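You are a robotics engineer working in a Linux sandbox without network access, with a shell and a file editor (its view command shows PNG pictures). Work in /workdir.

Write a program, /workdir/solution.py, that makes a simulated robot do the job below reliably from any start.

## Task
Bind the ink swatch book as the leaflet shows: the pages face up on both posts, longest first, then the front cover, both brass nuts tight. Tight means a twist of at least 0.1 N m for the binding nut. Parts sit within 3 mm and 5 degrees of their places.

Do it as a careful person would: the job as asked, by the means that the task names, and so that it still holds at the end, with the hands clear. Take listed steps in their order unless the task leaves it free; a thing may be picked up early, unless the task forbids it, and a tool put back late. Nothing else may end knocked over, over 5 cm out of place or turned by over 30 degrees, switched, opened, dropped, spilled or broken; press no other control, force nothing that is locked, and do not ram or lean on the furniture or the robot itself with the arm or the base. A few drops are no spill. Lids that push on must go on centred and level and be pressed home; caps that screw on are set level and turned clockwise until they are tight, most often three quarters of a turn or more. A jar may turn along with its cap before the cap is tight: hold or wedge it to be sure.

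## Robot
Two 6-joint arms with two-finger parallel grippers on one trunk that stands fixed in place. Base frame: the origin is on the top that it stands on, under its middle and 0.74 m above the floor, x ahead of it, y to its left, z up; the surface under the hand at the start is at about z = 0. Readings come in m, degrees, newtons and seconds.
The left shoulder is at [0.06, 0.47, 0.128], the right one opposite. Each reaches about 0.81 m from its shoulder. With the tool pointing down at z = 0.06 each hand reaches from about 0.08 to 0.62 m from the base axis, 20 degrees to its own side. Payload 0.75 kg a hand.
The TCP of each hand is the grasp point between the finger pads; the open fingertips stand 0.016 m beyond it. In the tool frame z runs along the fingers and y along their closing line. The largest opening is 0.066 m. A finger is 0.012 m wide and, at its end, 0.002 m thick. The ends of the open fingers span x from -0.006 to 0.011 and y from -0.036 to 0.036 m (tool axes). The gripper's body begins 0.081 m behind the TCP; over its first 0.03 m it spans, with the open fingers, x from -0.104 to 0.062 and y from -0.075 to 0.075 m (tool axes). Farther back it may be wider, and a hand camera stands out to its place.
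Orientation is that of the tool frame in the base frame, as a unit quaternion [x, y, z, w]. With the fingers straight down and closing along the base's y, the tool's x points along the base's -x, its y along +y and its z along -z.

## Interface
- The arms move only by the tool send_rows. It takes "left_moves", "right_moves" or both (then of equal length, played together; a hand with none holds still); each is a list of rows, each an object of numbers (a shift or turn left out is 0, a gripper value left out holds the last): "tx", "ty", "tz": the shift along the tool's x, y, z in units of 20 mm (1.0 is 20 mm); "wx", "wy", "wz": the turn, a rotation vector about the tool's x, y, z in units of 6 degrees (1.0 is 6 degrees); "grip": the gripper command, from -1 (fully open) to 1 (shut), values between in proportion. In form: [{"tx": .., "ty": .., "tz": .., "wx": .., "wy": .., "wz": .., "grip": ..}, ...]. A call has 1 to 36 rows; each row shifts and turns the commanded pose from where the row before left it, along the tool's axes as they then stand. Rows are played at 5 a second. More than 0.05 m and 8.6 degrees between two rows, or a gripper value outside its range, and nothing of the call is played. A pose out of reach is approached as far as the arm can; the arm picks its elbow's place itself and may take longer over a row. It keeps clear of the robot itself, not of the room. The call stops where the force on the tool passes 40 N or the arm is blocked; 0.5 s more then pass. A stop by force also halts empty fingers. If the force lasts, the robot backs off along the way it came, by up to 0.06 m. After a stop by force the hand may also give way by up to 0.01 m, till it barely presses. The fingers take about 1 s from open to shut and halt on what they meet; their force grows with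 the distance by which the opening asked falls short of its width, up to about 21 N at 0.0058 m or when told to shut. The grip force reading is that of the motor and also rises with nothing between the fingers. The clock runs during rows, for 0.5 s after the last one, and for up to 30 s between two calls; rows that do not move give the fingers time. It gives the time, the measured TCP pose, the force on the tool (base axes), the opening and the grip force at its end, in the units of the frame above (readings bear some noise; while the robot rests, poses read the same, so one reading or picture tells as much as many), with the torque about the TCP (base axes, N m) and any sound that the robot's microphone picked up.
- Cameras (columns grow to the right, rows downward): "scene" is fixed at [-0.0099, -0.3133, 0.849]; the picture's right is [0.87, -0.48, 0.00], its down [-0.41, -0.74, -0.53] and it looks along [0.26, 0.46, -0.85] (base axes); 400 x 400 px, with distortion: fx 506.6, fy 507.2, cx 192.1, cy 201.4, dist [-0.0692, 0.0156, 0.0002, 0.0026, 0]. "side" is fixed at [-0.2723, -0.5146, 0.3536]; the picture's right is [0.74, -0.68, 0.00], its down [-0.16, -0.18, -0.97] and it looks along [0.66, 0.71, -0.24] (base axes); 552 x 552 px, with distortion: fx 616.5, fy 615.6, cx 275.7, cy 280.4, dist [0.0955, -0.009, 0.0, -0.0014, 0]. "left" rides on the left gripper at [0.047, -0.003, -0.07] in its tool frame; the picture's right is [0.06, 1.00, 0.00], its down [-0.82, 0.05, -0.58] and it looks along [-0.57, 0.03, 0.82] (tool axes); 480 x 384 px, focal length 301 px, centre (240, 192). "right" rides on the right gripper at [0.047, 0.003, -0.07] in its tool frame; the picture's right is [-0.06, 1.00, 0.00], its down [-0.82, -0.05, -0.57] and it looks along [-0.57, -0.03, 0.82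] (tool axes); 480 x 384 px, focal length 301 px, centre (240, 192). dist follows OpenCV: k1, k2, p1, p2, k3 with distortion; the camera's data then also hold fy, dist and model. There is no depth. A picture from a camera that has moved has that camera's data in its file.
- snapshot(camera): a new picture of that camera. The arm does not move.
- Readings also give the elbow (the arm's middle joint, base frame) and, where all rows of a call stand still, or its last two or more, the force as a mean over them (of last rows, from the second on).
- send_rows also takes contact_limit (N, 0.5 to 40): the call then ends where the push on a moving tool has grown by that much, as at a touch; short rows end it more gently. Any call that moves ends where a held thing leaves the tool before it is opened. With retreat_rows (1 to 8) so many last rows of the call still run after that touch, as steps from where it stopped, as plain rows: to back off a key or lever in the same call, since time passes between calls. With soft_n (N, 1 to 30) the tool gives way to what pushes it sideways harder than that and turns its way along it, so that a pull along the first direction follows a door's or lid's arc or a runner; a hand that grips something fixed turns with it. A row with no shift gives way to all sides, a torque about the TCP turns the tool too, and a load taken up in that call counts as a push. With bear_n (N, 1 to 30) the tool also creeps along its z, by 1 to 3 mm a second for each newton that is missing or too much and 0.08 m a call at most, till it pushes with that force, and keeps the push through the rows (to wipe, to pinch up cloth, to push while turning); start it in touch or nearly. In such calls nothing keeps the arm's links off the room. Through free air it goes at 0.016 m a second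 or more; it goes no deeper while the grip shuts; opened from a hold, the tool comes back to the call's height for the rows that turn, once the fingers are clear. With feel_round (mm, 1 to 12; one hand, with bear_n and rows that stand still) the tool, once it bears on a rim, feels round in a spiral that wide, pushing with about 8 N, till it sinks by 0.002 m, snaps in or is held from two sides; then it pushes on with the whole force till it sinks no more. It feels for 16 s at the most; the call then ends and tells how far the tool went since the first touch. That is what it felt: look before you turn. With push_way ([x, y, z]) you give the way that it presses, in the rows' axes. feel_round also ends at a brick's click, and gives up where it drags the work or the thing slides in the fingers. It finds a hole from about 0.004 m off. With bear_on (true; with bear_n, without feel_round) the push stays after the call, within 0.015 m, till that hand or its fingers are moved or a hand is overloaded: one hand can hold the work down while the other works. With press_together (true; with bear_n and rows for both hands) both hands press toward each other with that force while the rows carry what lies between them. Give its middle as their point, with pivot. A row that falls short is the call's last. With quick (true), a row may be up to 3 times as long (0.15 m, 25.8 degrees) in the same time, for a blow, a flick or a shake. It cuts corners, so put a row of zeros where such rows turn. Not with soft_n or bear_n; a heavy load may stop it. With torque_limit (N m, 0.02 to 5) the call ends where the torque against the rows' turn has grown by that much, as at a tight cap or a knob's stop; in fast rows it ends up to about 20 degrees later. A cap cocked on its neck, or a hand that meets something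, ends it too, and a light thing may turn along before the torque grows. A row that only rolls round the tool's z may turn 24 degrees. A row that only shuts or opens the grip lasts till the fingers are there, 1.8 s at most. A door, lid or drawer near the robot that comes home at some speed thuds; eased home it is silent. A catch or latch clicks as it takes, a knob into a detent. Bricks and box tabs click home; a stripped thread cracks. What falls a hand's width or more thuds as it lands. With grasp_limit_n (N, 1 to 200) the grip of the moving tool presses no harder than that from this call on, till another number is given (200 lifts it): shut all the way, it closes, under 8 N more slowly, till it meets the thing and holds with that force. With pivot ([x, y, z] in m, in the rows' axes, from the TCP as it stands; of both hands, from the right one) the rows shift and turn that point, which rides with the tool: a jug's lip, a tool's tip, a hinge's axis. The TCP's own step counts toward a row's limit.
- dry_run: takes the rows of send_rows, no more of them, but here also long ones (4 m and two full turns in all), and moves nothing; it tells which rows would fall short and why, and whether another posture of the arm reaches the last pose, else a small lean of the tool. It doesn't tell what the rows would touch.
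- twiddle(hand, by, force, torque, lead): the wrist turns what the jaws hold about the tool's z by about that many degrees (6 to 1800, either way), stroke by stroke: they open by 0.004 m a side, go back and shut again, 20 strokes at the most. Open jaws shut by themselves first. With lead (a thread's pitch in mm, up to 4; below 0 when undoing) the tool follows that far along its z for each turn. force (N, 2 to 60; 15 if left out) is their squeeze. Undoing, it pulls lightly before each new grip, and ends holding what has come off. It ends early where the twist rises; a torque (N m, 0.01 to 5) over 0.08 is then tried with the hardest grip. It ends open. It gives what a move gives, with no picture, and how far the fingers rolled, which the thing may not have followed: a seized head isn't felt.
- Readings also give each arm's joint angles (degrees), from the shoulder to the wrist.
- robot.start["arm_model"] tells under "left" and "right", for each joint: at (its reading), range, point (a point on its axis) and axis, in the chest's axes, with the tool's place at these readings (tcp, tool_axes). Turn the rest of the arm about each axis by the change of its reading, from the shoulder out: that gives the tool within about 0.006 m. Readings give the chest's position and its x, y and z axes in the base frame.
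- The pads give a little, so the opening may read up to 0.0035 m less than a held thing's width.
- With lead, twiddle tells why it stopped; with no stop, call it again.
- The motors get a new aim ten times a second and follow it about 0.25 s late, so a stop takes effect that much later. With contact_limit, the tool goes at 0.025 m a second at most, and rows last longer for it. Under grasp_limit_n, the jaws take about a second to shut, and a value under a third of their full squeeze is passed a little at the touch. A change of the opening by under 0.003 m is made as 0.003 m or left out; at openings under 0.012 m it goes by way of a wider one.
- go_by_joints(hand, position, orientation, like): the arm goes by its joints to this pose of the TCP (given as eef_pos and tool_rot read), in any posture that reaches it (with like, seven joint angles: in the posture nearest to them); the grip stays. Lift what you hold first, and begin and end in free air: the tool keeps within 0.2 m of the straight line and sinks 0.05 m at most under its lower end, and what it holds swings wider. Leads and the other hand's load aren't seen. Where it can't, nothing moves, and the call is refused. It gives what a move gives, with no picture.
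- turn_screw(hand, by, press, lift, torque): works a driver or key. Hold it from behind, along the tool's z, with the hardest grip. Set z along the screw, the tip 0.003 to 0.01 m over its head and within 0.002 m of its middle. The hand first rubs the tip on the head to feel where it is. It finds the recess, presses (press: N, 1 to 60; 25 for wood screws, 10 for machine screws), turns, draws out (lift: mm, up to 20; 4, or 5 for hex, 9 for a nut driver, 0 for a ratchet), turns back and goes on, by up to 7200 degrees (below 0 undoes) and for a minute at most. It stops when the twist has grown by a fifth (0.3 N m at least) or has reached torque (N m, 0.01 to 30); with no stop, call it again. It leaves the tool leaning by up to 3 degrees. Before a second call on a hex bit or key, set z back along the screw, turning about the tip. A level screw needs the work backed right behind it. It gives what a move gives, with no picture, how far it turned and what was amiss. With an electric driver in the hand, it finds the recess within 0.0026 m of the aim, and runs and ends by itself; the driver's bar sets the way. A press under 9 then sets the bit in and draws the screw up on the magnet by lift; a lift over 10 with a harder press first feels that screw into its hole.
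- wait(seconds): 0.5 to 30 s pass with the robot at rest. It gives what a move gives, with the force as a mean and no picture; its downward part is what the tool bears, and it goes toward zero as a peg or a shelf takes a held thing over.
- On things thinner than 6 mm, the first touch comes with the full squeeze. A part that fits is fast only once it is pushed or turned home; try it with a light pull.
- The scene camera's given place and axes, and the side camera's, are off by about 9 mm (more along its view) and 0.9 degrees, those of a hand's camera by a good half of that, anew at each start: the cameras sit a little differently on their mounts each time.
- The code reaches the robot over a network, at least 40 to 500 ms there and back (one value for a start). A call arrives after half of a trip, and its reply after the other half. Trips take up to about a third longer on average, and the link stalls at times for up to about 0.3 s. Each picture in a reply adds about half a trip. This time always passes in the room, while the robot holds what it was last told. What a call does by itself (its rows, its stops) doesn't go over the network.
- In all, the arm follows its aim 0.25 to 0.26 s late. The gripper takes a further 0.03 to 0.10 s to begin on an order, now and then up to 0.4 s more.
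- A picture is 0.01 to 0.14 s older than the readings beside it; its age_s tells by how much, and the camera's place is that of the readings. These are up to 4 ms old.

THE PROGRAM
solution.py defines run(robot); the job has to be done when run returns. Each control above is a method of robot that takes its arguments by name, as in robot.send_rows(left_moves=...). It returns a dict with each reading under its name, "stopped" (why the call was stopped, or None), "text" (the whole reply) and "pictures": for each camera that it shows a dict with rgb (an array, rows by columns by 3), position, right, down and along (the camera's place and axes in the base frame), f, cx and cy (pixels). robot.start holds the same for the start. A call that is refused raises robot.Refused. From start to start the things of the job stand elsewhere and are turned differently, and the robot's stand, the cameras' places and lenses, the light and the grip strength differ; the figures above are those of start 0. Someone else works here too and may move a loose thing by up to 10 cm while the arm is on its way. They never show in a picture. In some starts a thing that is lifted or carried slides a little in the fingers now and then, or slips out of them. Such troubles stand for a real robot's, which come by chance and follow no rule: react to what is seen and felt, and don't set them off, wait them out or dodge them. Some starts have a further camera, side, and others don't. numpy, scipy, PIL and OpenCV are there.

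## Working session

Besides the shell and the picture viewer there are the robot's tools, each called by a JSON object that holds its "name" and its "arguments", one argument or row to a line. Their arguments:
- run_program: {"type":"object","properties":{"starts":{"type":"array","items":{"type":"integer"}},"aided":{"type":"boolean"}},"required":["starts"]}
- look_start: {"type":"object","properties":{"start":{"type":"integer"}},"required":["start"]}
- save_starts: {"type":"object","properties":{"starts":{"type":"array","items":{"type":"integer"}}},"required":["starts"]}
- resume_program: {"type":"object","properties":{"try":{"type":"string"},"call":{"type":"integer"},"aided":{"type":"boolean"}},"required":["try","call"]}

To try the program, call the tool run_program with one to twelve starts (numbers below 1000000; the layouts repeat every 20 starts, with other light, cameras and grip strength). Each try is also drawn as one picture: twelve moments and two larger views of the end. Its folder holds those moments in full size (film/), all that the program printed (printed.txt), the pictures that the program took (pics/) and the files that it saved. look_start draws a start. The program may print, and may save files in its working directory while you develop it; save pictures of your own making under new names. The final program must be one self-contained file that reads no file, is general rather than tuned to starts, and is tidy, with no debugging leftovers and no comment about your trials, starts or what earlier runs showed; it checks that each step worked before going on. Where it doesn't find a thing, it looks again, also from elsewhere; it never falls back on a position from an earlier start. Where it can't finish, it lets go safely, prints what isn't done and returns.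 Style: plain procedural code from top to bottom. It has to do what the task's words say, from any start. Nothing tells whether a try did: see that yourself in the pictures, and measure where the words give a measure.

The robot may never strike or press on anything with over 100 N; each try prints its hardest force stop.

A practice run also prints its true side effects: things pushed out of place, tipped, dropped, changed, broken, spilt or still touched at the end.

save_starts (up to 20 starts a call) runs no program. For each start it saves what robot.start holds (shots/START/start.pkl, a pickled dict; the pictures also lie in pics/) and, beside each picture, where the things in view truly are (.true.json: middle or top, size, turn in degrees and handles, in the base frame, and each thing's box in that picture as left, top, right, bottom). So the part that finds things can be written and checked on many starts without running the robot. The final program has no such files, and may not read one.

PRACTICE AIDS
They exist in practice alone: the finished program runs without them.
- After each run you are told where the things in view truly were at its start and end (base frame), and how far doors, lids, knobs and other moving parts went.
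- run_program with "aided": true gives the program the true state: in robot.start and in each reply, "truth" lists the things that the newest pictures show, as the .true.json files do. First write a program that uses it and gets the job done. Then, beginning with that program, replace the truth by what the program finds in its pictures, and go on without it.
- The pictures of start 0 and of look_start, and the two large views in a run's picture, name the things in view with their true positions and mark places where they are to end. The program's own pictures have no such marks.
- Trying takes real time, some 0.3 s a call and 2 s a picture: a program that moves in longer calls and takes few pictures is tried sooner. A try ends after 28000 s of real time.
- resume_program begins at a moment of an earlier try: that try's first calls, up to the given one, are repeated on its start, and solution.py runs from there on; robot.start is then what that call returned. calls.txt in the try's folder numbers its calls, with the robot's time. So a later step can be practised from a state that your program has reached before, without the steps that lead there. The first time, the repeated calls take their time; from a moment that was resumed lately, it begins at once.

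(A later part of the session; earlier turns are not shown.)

```bash
cd /workdir; cat > dv.py <<'EOF'
import pickle, numpy as np, cv2
from PIL import Image
def sheet(ims, cols, path, scale=1.0, labels=None):
    ims=[cv2.resize(i,None,fx=scale,fy=scale,interpolation=cv2.INTER_CUBIC if scale>1 else cv2.INTER_AREA) if scale!=1 else i.copy() for i in ims]
    h=max(i.shape[0] for i in ims); w=max(i.shape[1] for i in ims)
    rows=(len(ims)+cols-1)//cols
    W=np.zeros((rows*h,cols*w,3),np.uint8)
    for k,i in enumerate(ims):
        if i.ndim==2: i=np.dstack([i]*3)
        i=np.ascontiguousarray(i)
        if labels: cv2.putText(i,str(labels[k]),(4,16),0,0.5,(0,255,255),1)
        W[(k//cols)*h:(k//cols)*h+i.shape[0],(k%cols)*w:(k%cols)*w+i.shape[1]]=i
    Image.fromarray(W).save(path)
EOF
python3 -c "
from dv import *
L=pickle.load(open('runs/002_start0/log.pkl','rb'))
S=[e for e in L if e['kind']=='snap' and not e['tag'].startswith('step') and e['hand'] in('left','right')]
sheet([e['r']['pictures'][e['hand']]['rgb'] for e in S],4,'v/a.png',labels=[e['tag'] for e in S])
S=[e for e in L if e['kind']=='snap' and e['hand'] not in('left','right')]
sheet([e['r']['pictures'][e['hand']]['rgb'] for e in S],3,'v/b.png')
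"
```

```text
(no output)
```

View /workdir/v/a.png

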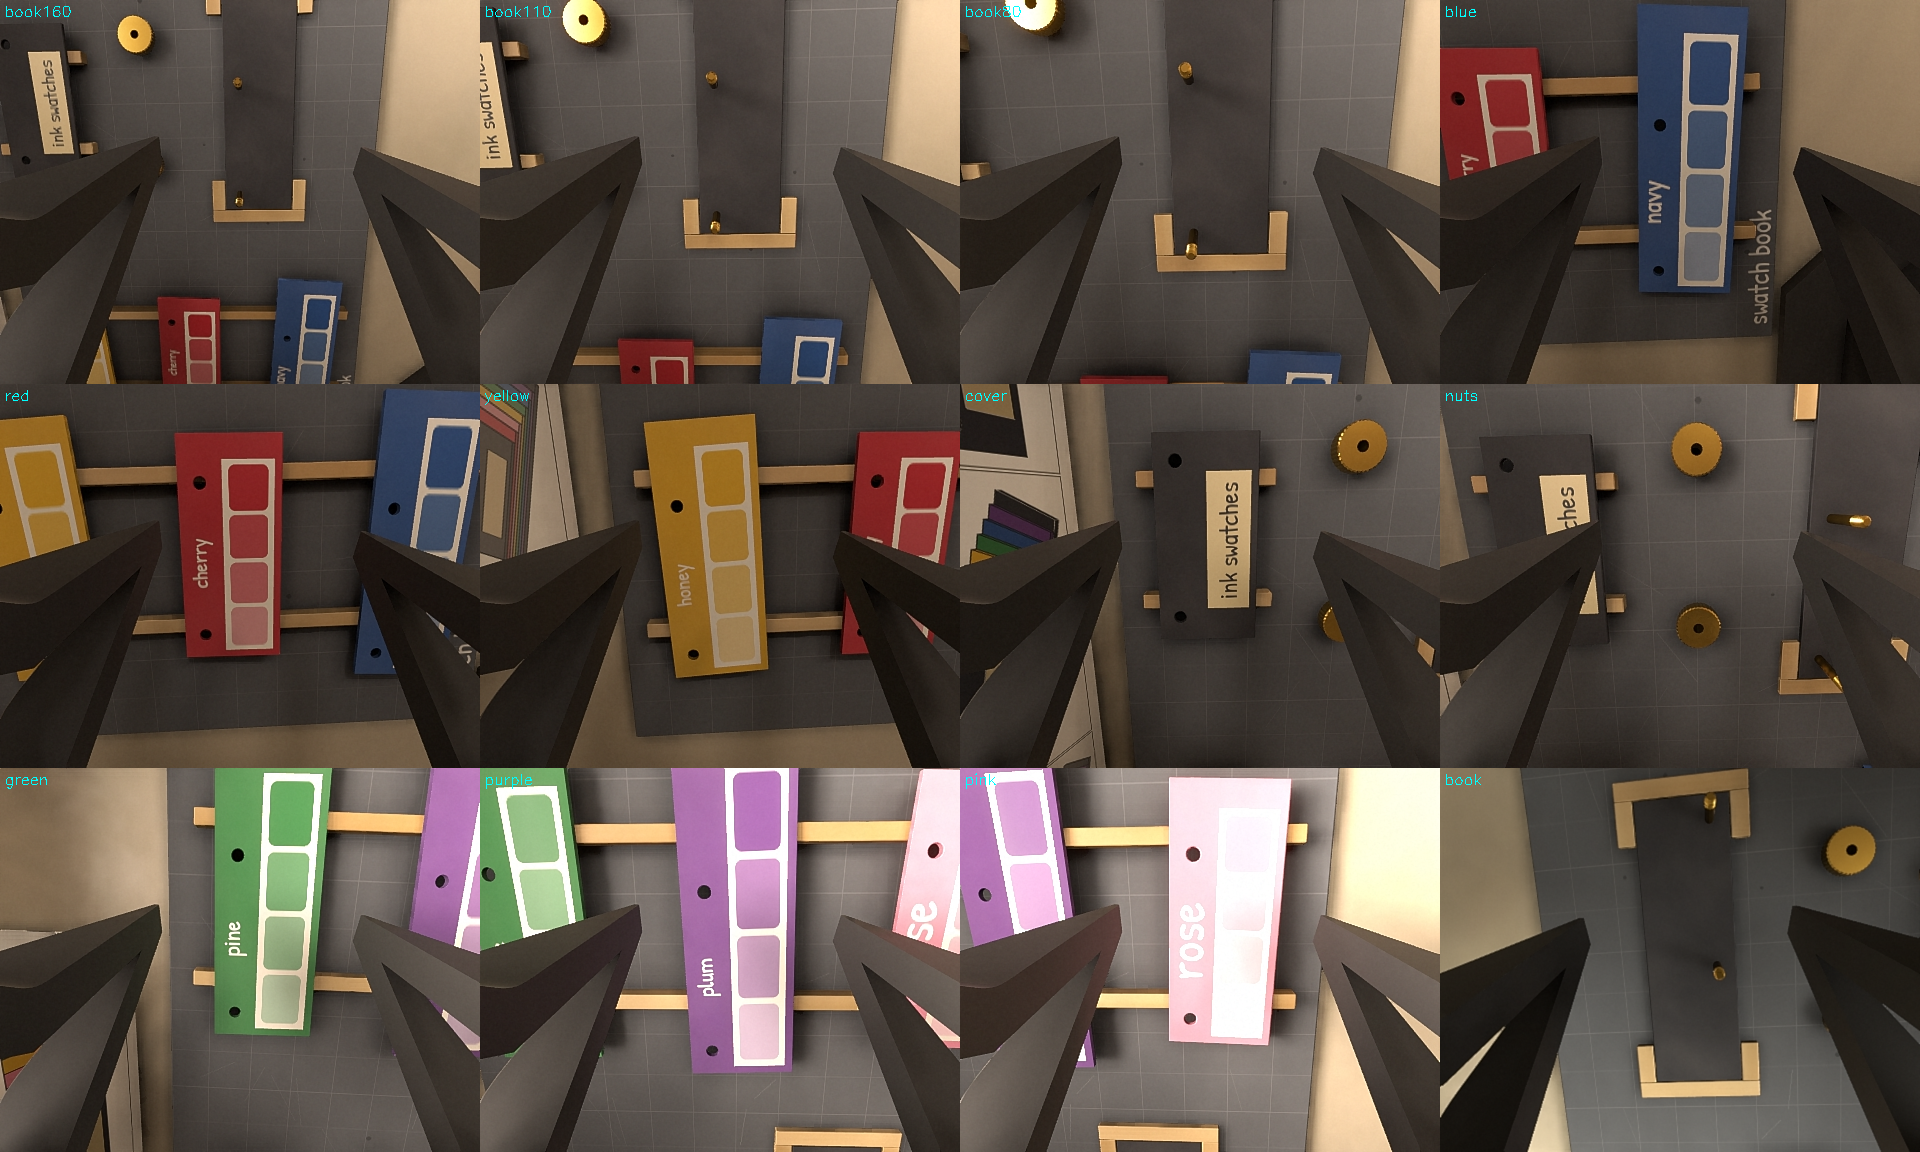

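View /workdir/v/b.png

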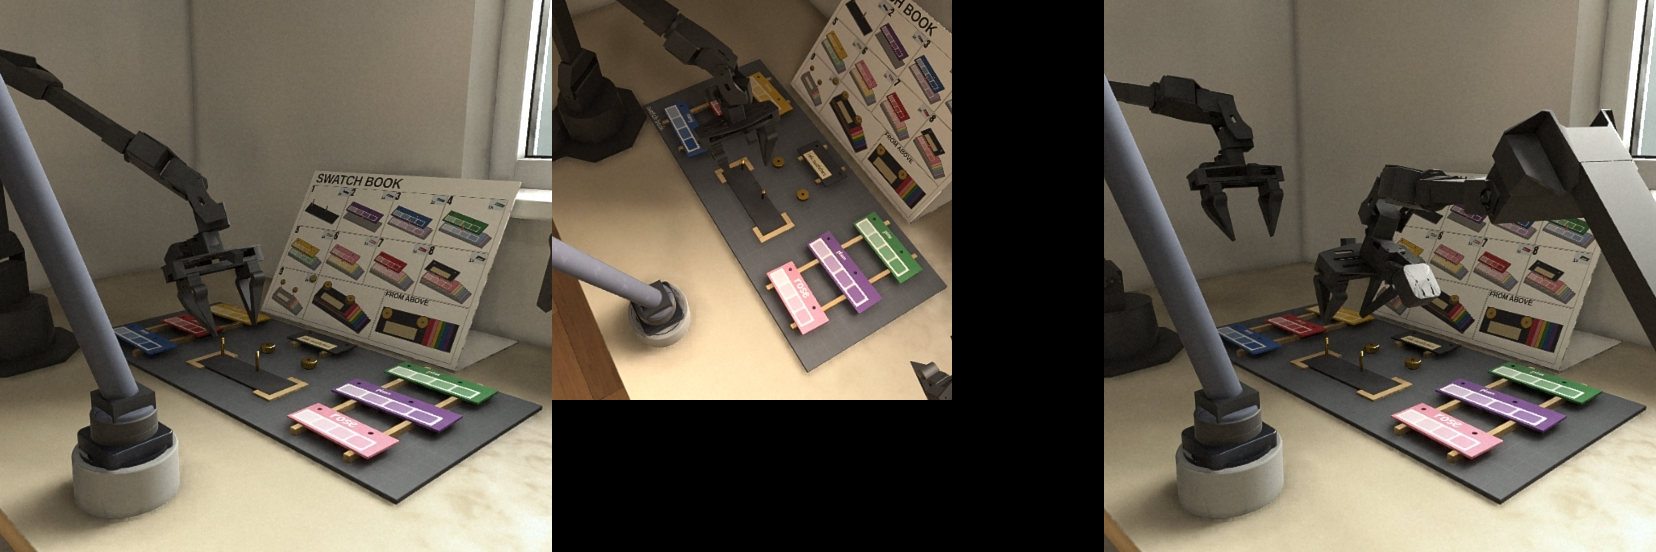

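```bash
cd /workdir; python3 -c "
from dv import *
L=pickle.load(open('runs/002_start0/log.pkl','rb'))
S={e['tag']:e['r']['pictures'][e['hand']]['rgb'] for e in L if e['kind']=='snap'}
def c(t,x,y,r=40): return S[t][y-r:y+r,x-r:x+r]
sheet([c('book80',226,72),c('book80',231,240),c('nuts',410,136),c('nuts',390,280),c('nuts',257,65),c('nuts',258,242),c('cover',400,62),c('book',270,40),c('red',200,98),c('red',206,250),c('cover',215,76),c('pink',233,86)],4,'v/a.png',scale=5.5)
"
```

```text
(no output)
```

View /workdir/v/a.png

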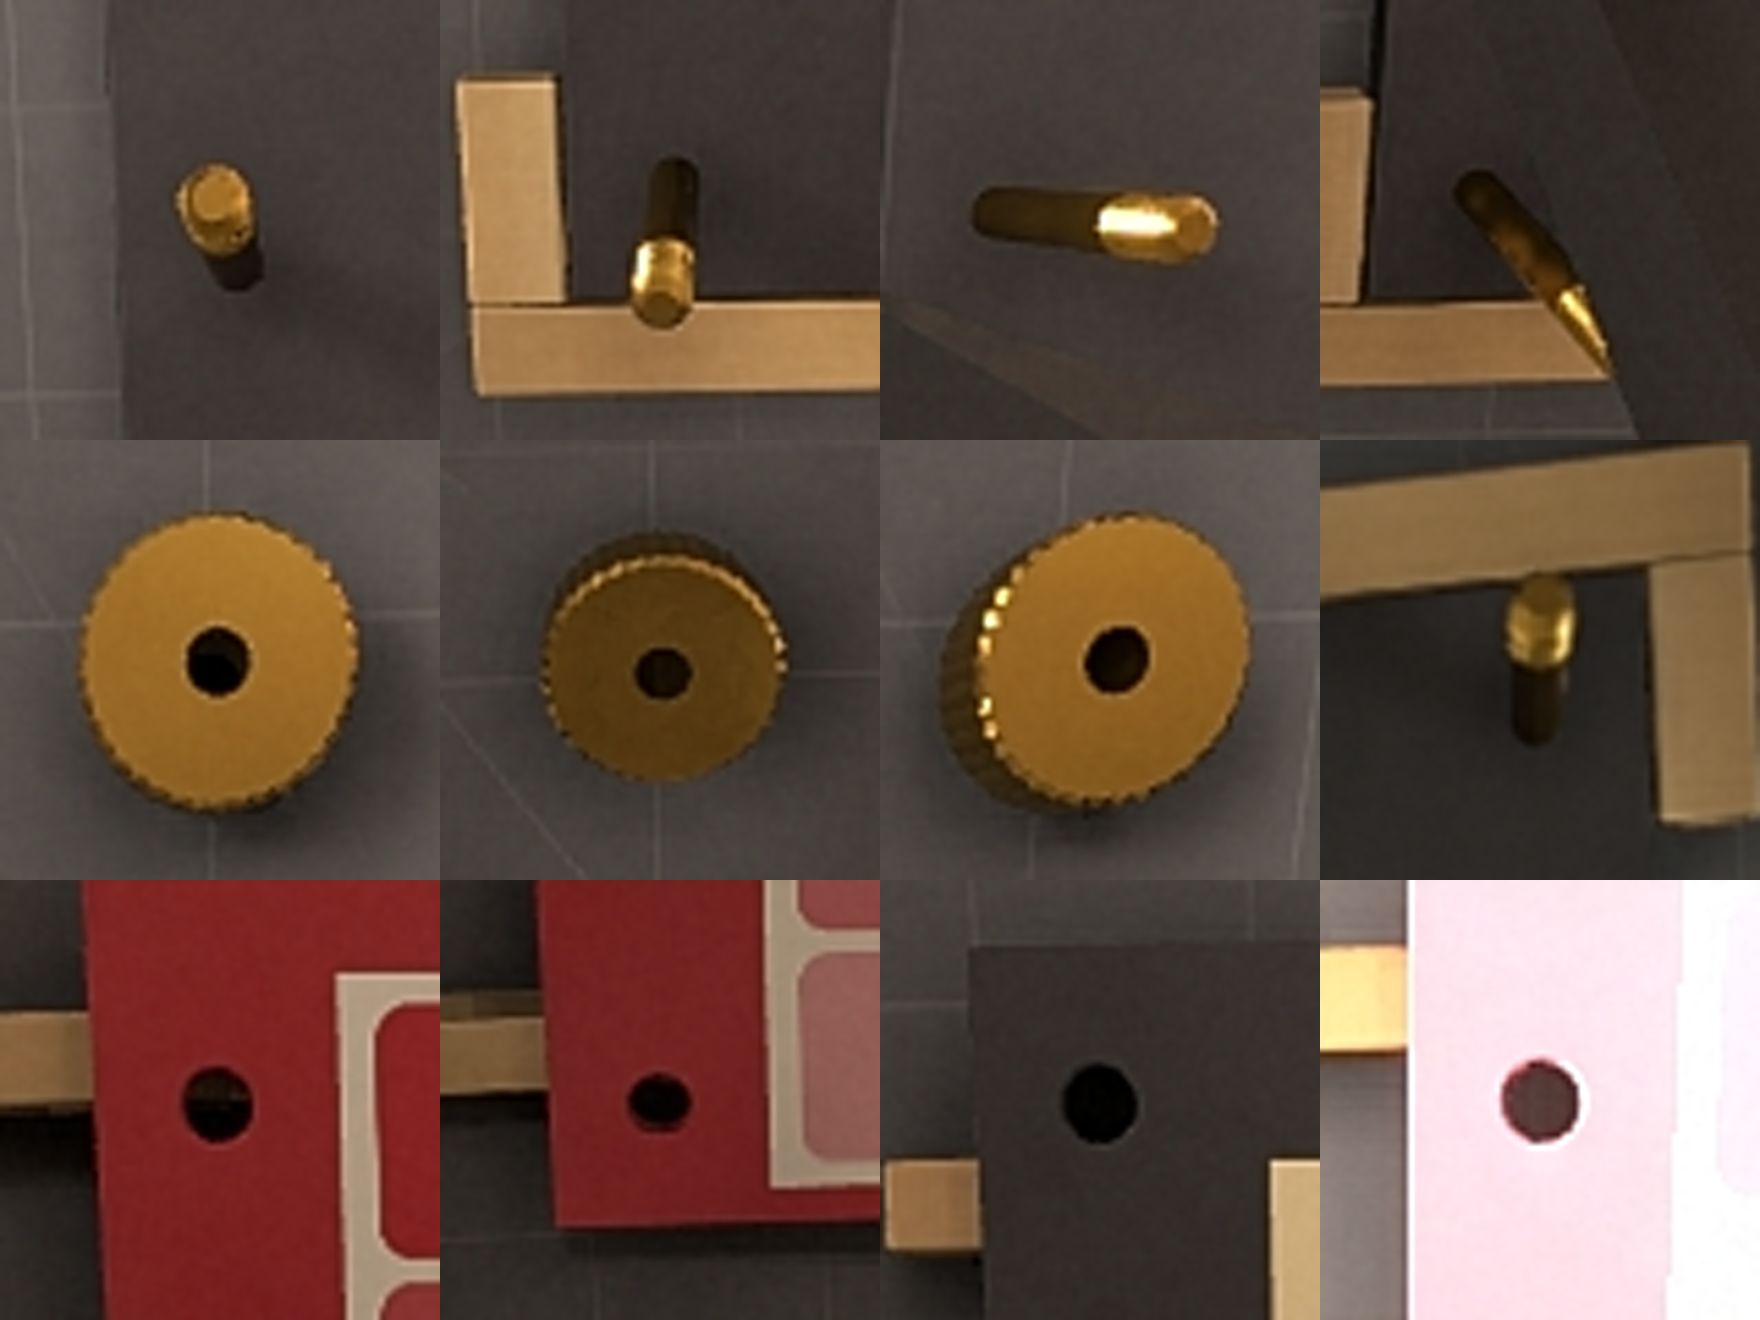

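```bash
cd /workdir
cat > geo0.py <<'EOF'
from dv import *
from scipy.spatial.transform import Rotation as Rot
from scipy.ndimage import map_coordinates, gaussian_filter1d
def camT(p):
    T=np.eye(4); R=np.c_[p['right'],p['down'],p['along']]; U,_,V=np.linalg.svd(R); T[:3,:3]=U@V; T[:3,3]=p['position']; return T
def K(p): return np.array([[p['f'],0,p['cx']],[0,p['f'],p['cy']],[0,0,1]])
def proj(p,T,P):
    Q=P@T[:3,:3].T+T[:3,3]; return Q[:,:2]/Q[:,2:]*p['f']+[p['cx'],p['cy']]
def pnp(p,P,uv):
    ok,rv,tv=cv2.solvePnP(np.float64(P),np.float64(uv),K(p),None,flags=cv2.SOLVEPNP_SQPNP)
    T=np.eye(4); T[:3,:3]=cv2.Rodrigues(rv)[0]; T[:3,3]=tv[:,0]; return T
def rectify(p,T,u0,u1,v0,v1,w=0,s=8):
    u,v=np.meshgrid(np.arange(u0,u1,1/s),np.arange(v1,v0,-1/s))
    uv=proj(p,T,np.c_[u.ravel(),v.ravel(),np.full(u.size,w)]*1e-3).astype(np.float32)
    im=cv2.remap(p['rgb'],uv[:,0].reshape(u.shape),uv[:,1].reshape(u.shape),cv2.INTER_CUBIC)
    for x in range(int(np.ceil(u0/10))*10,int(u1),10):
        cv2.line(im,(int((x-u0)*s),0),(int((x-u0)*s),10),(0,255,0)); cv2.putText(im,str(x),(int((x-u0)*s),22),0,0.4,(0,255,0))
    for y in range(int(np.ceil(v0/10))*10,int(v1),10):
        cv2.line(im,(0,int((v1-y)*s)),(10,int((v1-y)*s)),(0,255,0)); cv2.putText(im,str(y),(12,int((v1-y)*s)+4),0,0.4,(0,255,0))
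    return im
if __name__=='__main__':
    L=pickle.load(open('runs/002_start0/log.pkl','rb'))
    S={e['tag']:e['r']['pictures'][e['hand']] for e in L if e['kind']=='snap'}
    C={'red':(116,[(187,272.5),(279,270.5),(283,48),(175,49)]),'blue':(148,[(199,290),(290,292),(308,7),(197,3)]),'yellow':(132,[(195,293),(288,285),(275,29),(164,38)]),'cover':(106,[(201,255),(294,253),(300,46),(191,48)]),'pink':(124,[(209,272),(308,277),(331,11),(209,9)])}
    ims=[]
    for n,(l,uv) in C.items():
        T=pnp(S[n],np.array([[0,26,0],[0,-26,0],[l,-26,0],[l,26,0]])*1e-3,uv)
        ims.append(rectify(S[n],T,-10,160,-34,34,s=5))
    sheet(ims,2,'v/a.png')
EOF
python3 geo0.py
```

```text
(no output)
```

View /workdir/v/a.png

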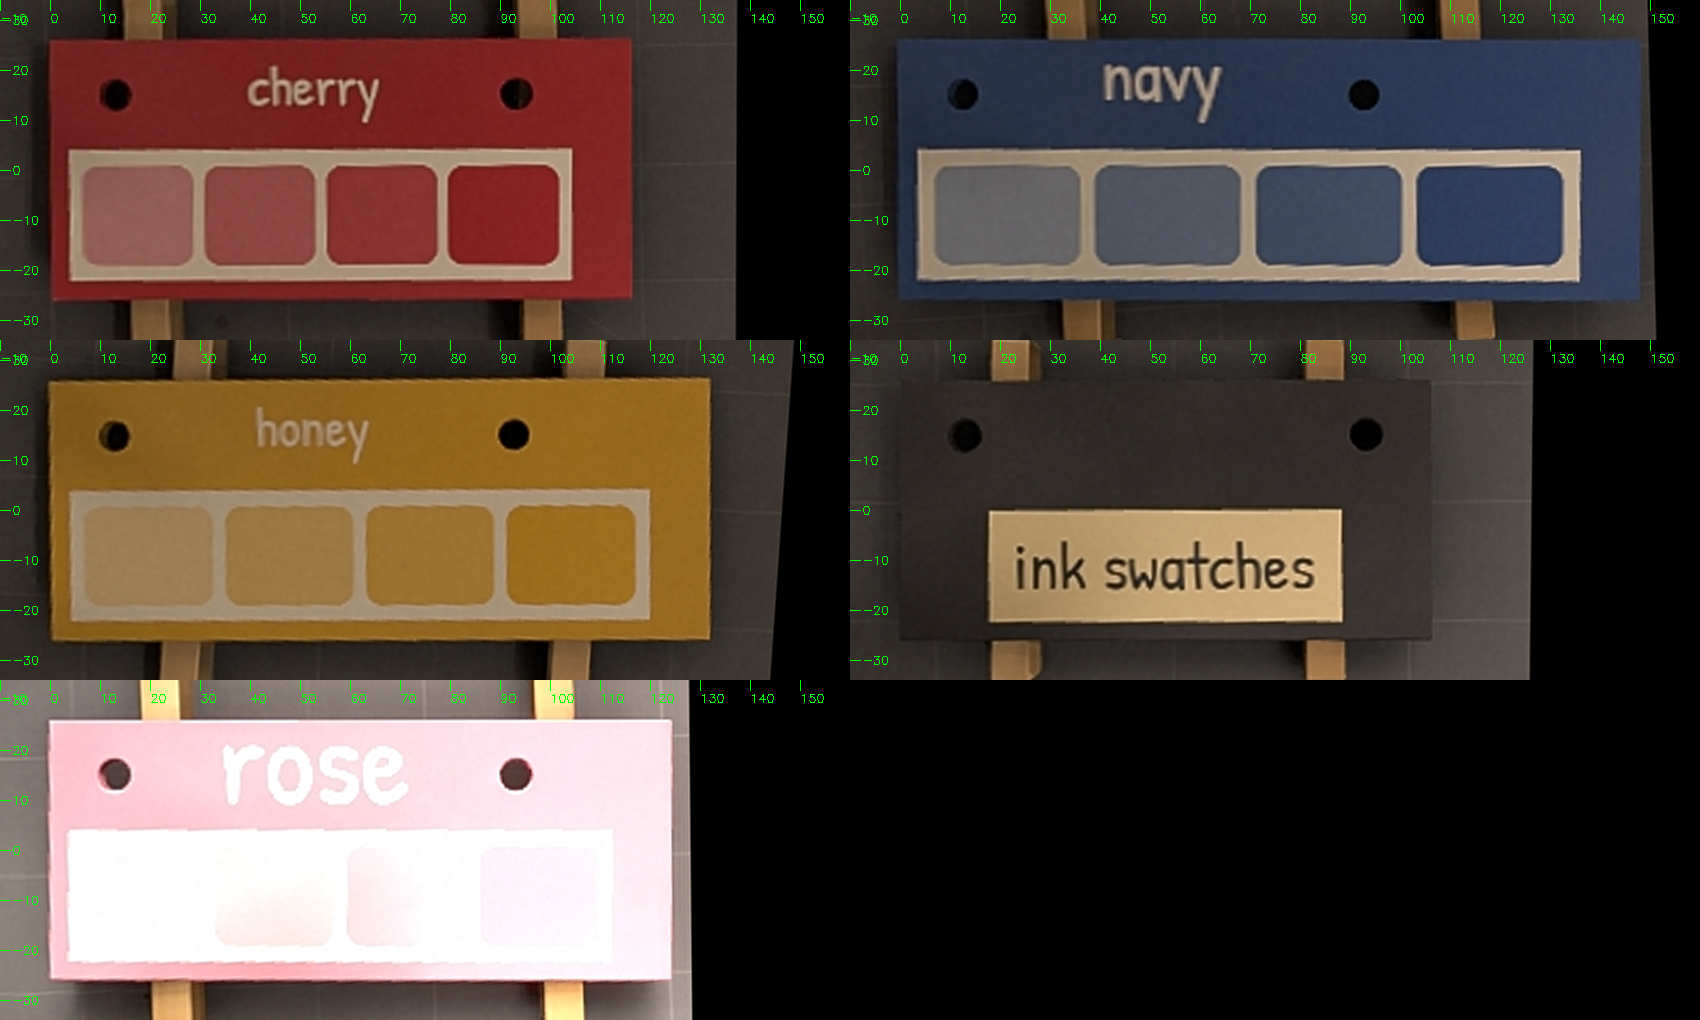

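```bash
cd /workdir; python3 -c "
from dv import *
ims=[]
for i in range(20):
    s=pickle.load(open(f'shots/{i}/start.pkl','rb'))
    ims.append(s['pictures']['left']['rgb'][:220])
sheet(ims,4,'v/a.png',labels=[str(i) for i in range(20)])
hp=[]
for im in ims:
    g=np.log(cv2.GaussianBlur(im.astype(np.float32).mean(2),(0,0),0.7)+8); h=g-cv2.medianBlur(g,5); h=g-cv2.GaussianBlur(g,(0,0),2.5)
    hp.append(np.clip(128+h*2500,0,255).astype(np.uint8))
sheet(hp,4,'v/b.png',labels=[str(i) for i in range(20)])
"
```

```text
(no output)
```

View /workdir/v/a.png

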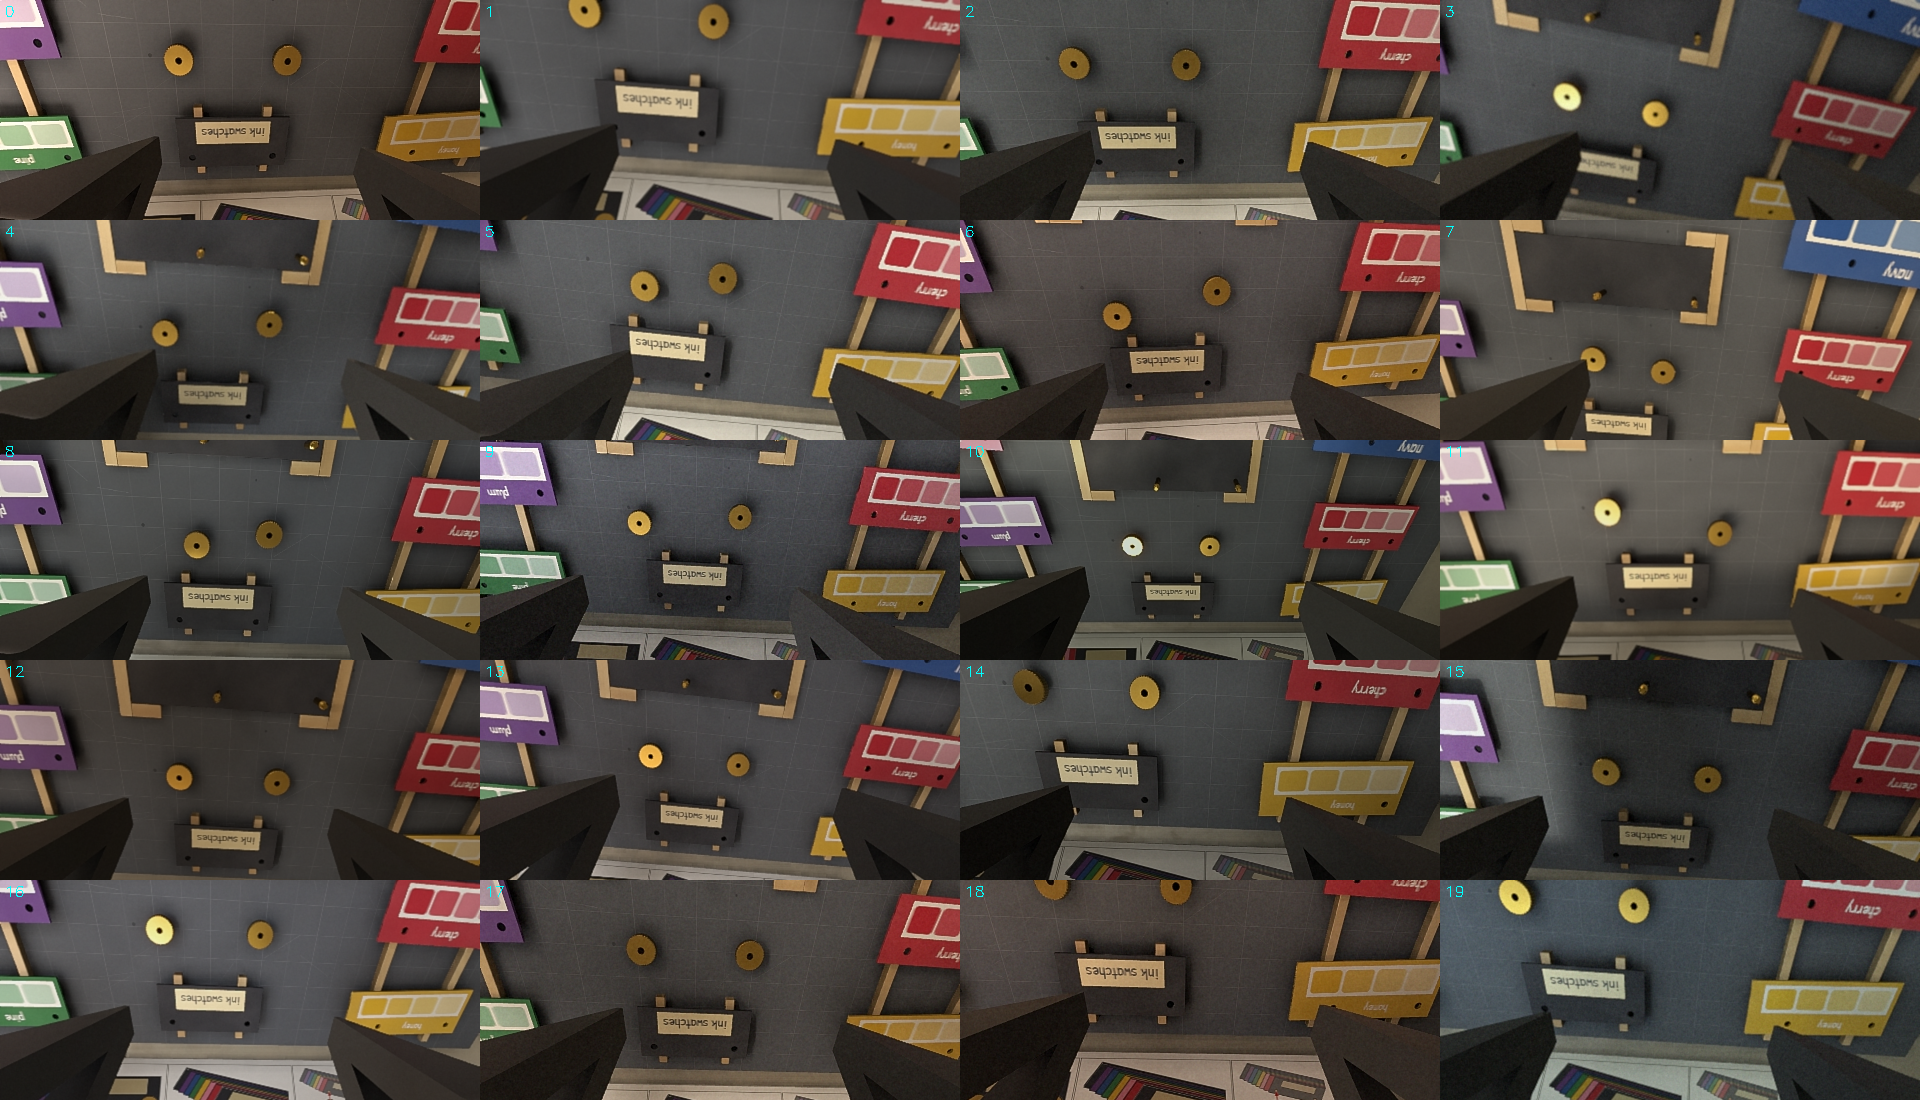

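View /workdir/v/b.png

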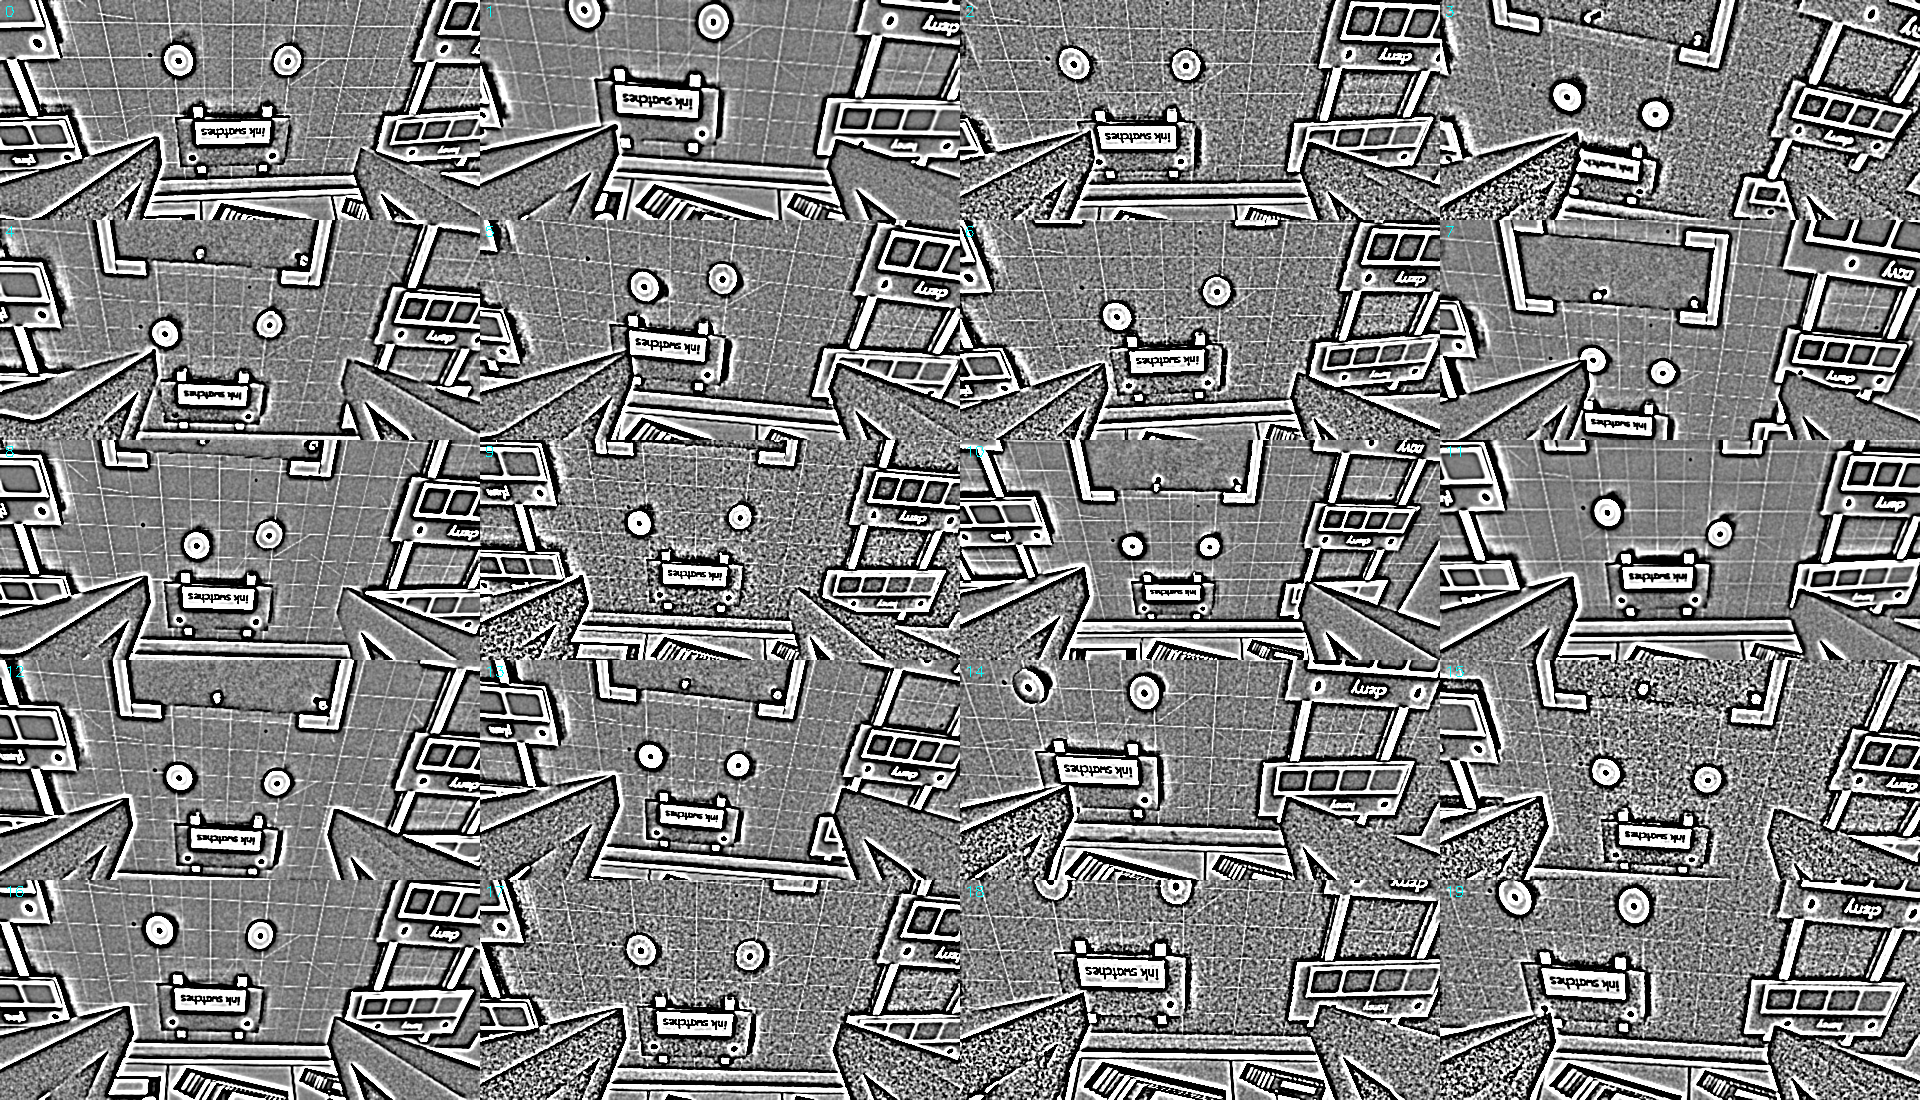

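```bash
cd /workdir; cat > g1.py <<'EOF'
from geo0 import *
L=pickle.load(open('runs/002_start0/log.pkl','rb'))
S={e['tag']:e['r']['pictures'][e['hand']] for e in L if e['kind']=='snap'}
def hp(im):
    g=np.log(im.astype(np.float32).mean(2)+8); h=g-cv2.GaussianBlur(g,(0,0),12); return np.dstack([np.clip(128+h*500,0,255).astype(np.uint8)]*3)
# book frame: origin flush end, z=0 board top
p=S['book160']
T0=np.eye(4); T0[:3,:3]=[[0,1,0],[-1,0,0],[0,0,1]]; T0[:3,3]=[0.258,0.13+0.082,0.006]
ims=[]
for t in ['book160','book110','nuts','book']:
    p=S[t]; T=np.linalg.inv(camT(p))@T0
    q=dict(p); q['rgb']=hp(p['rgb'])
    ims.append(rectify(q,T,-70,210,-80,150,s=3))
sheet(ims,2,'v/a.png')
EOF
python3 g1.py
```

```text
(no output)
```

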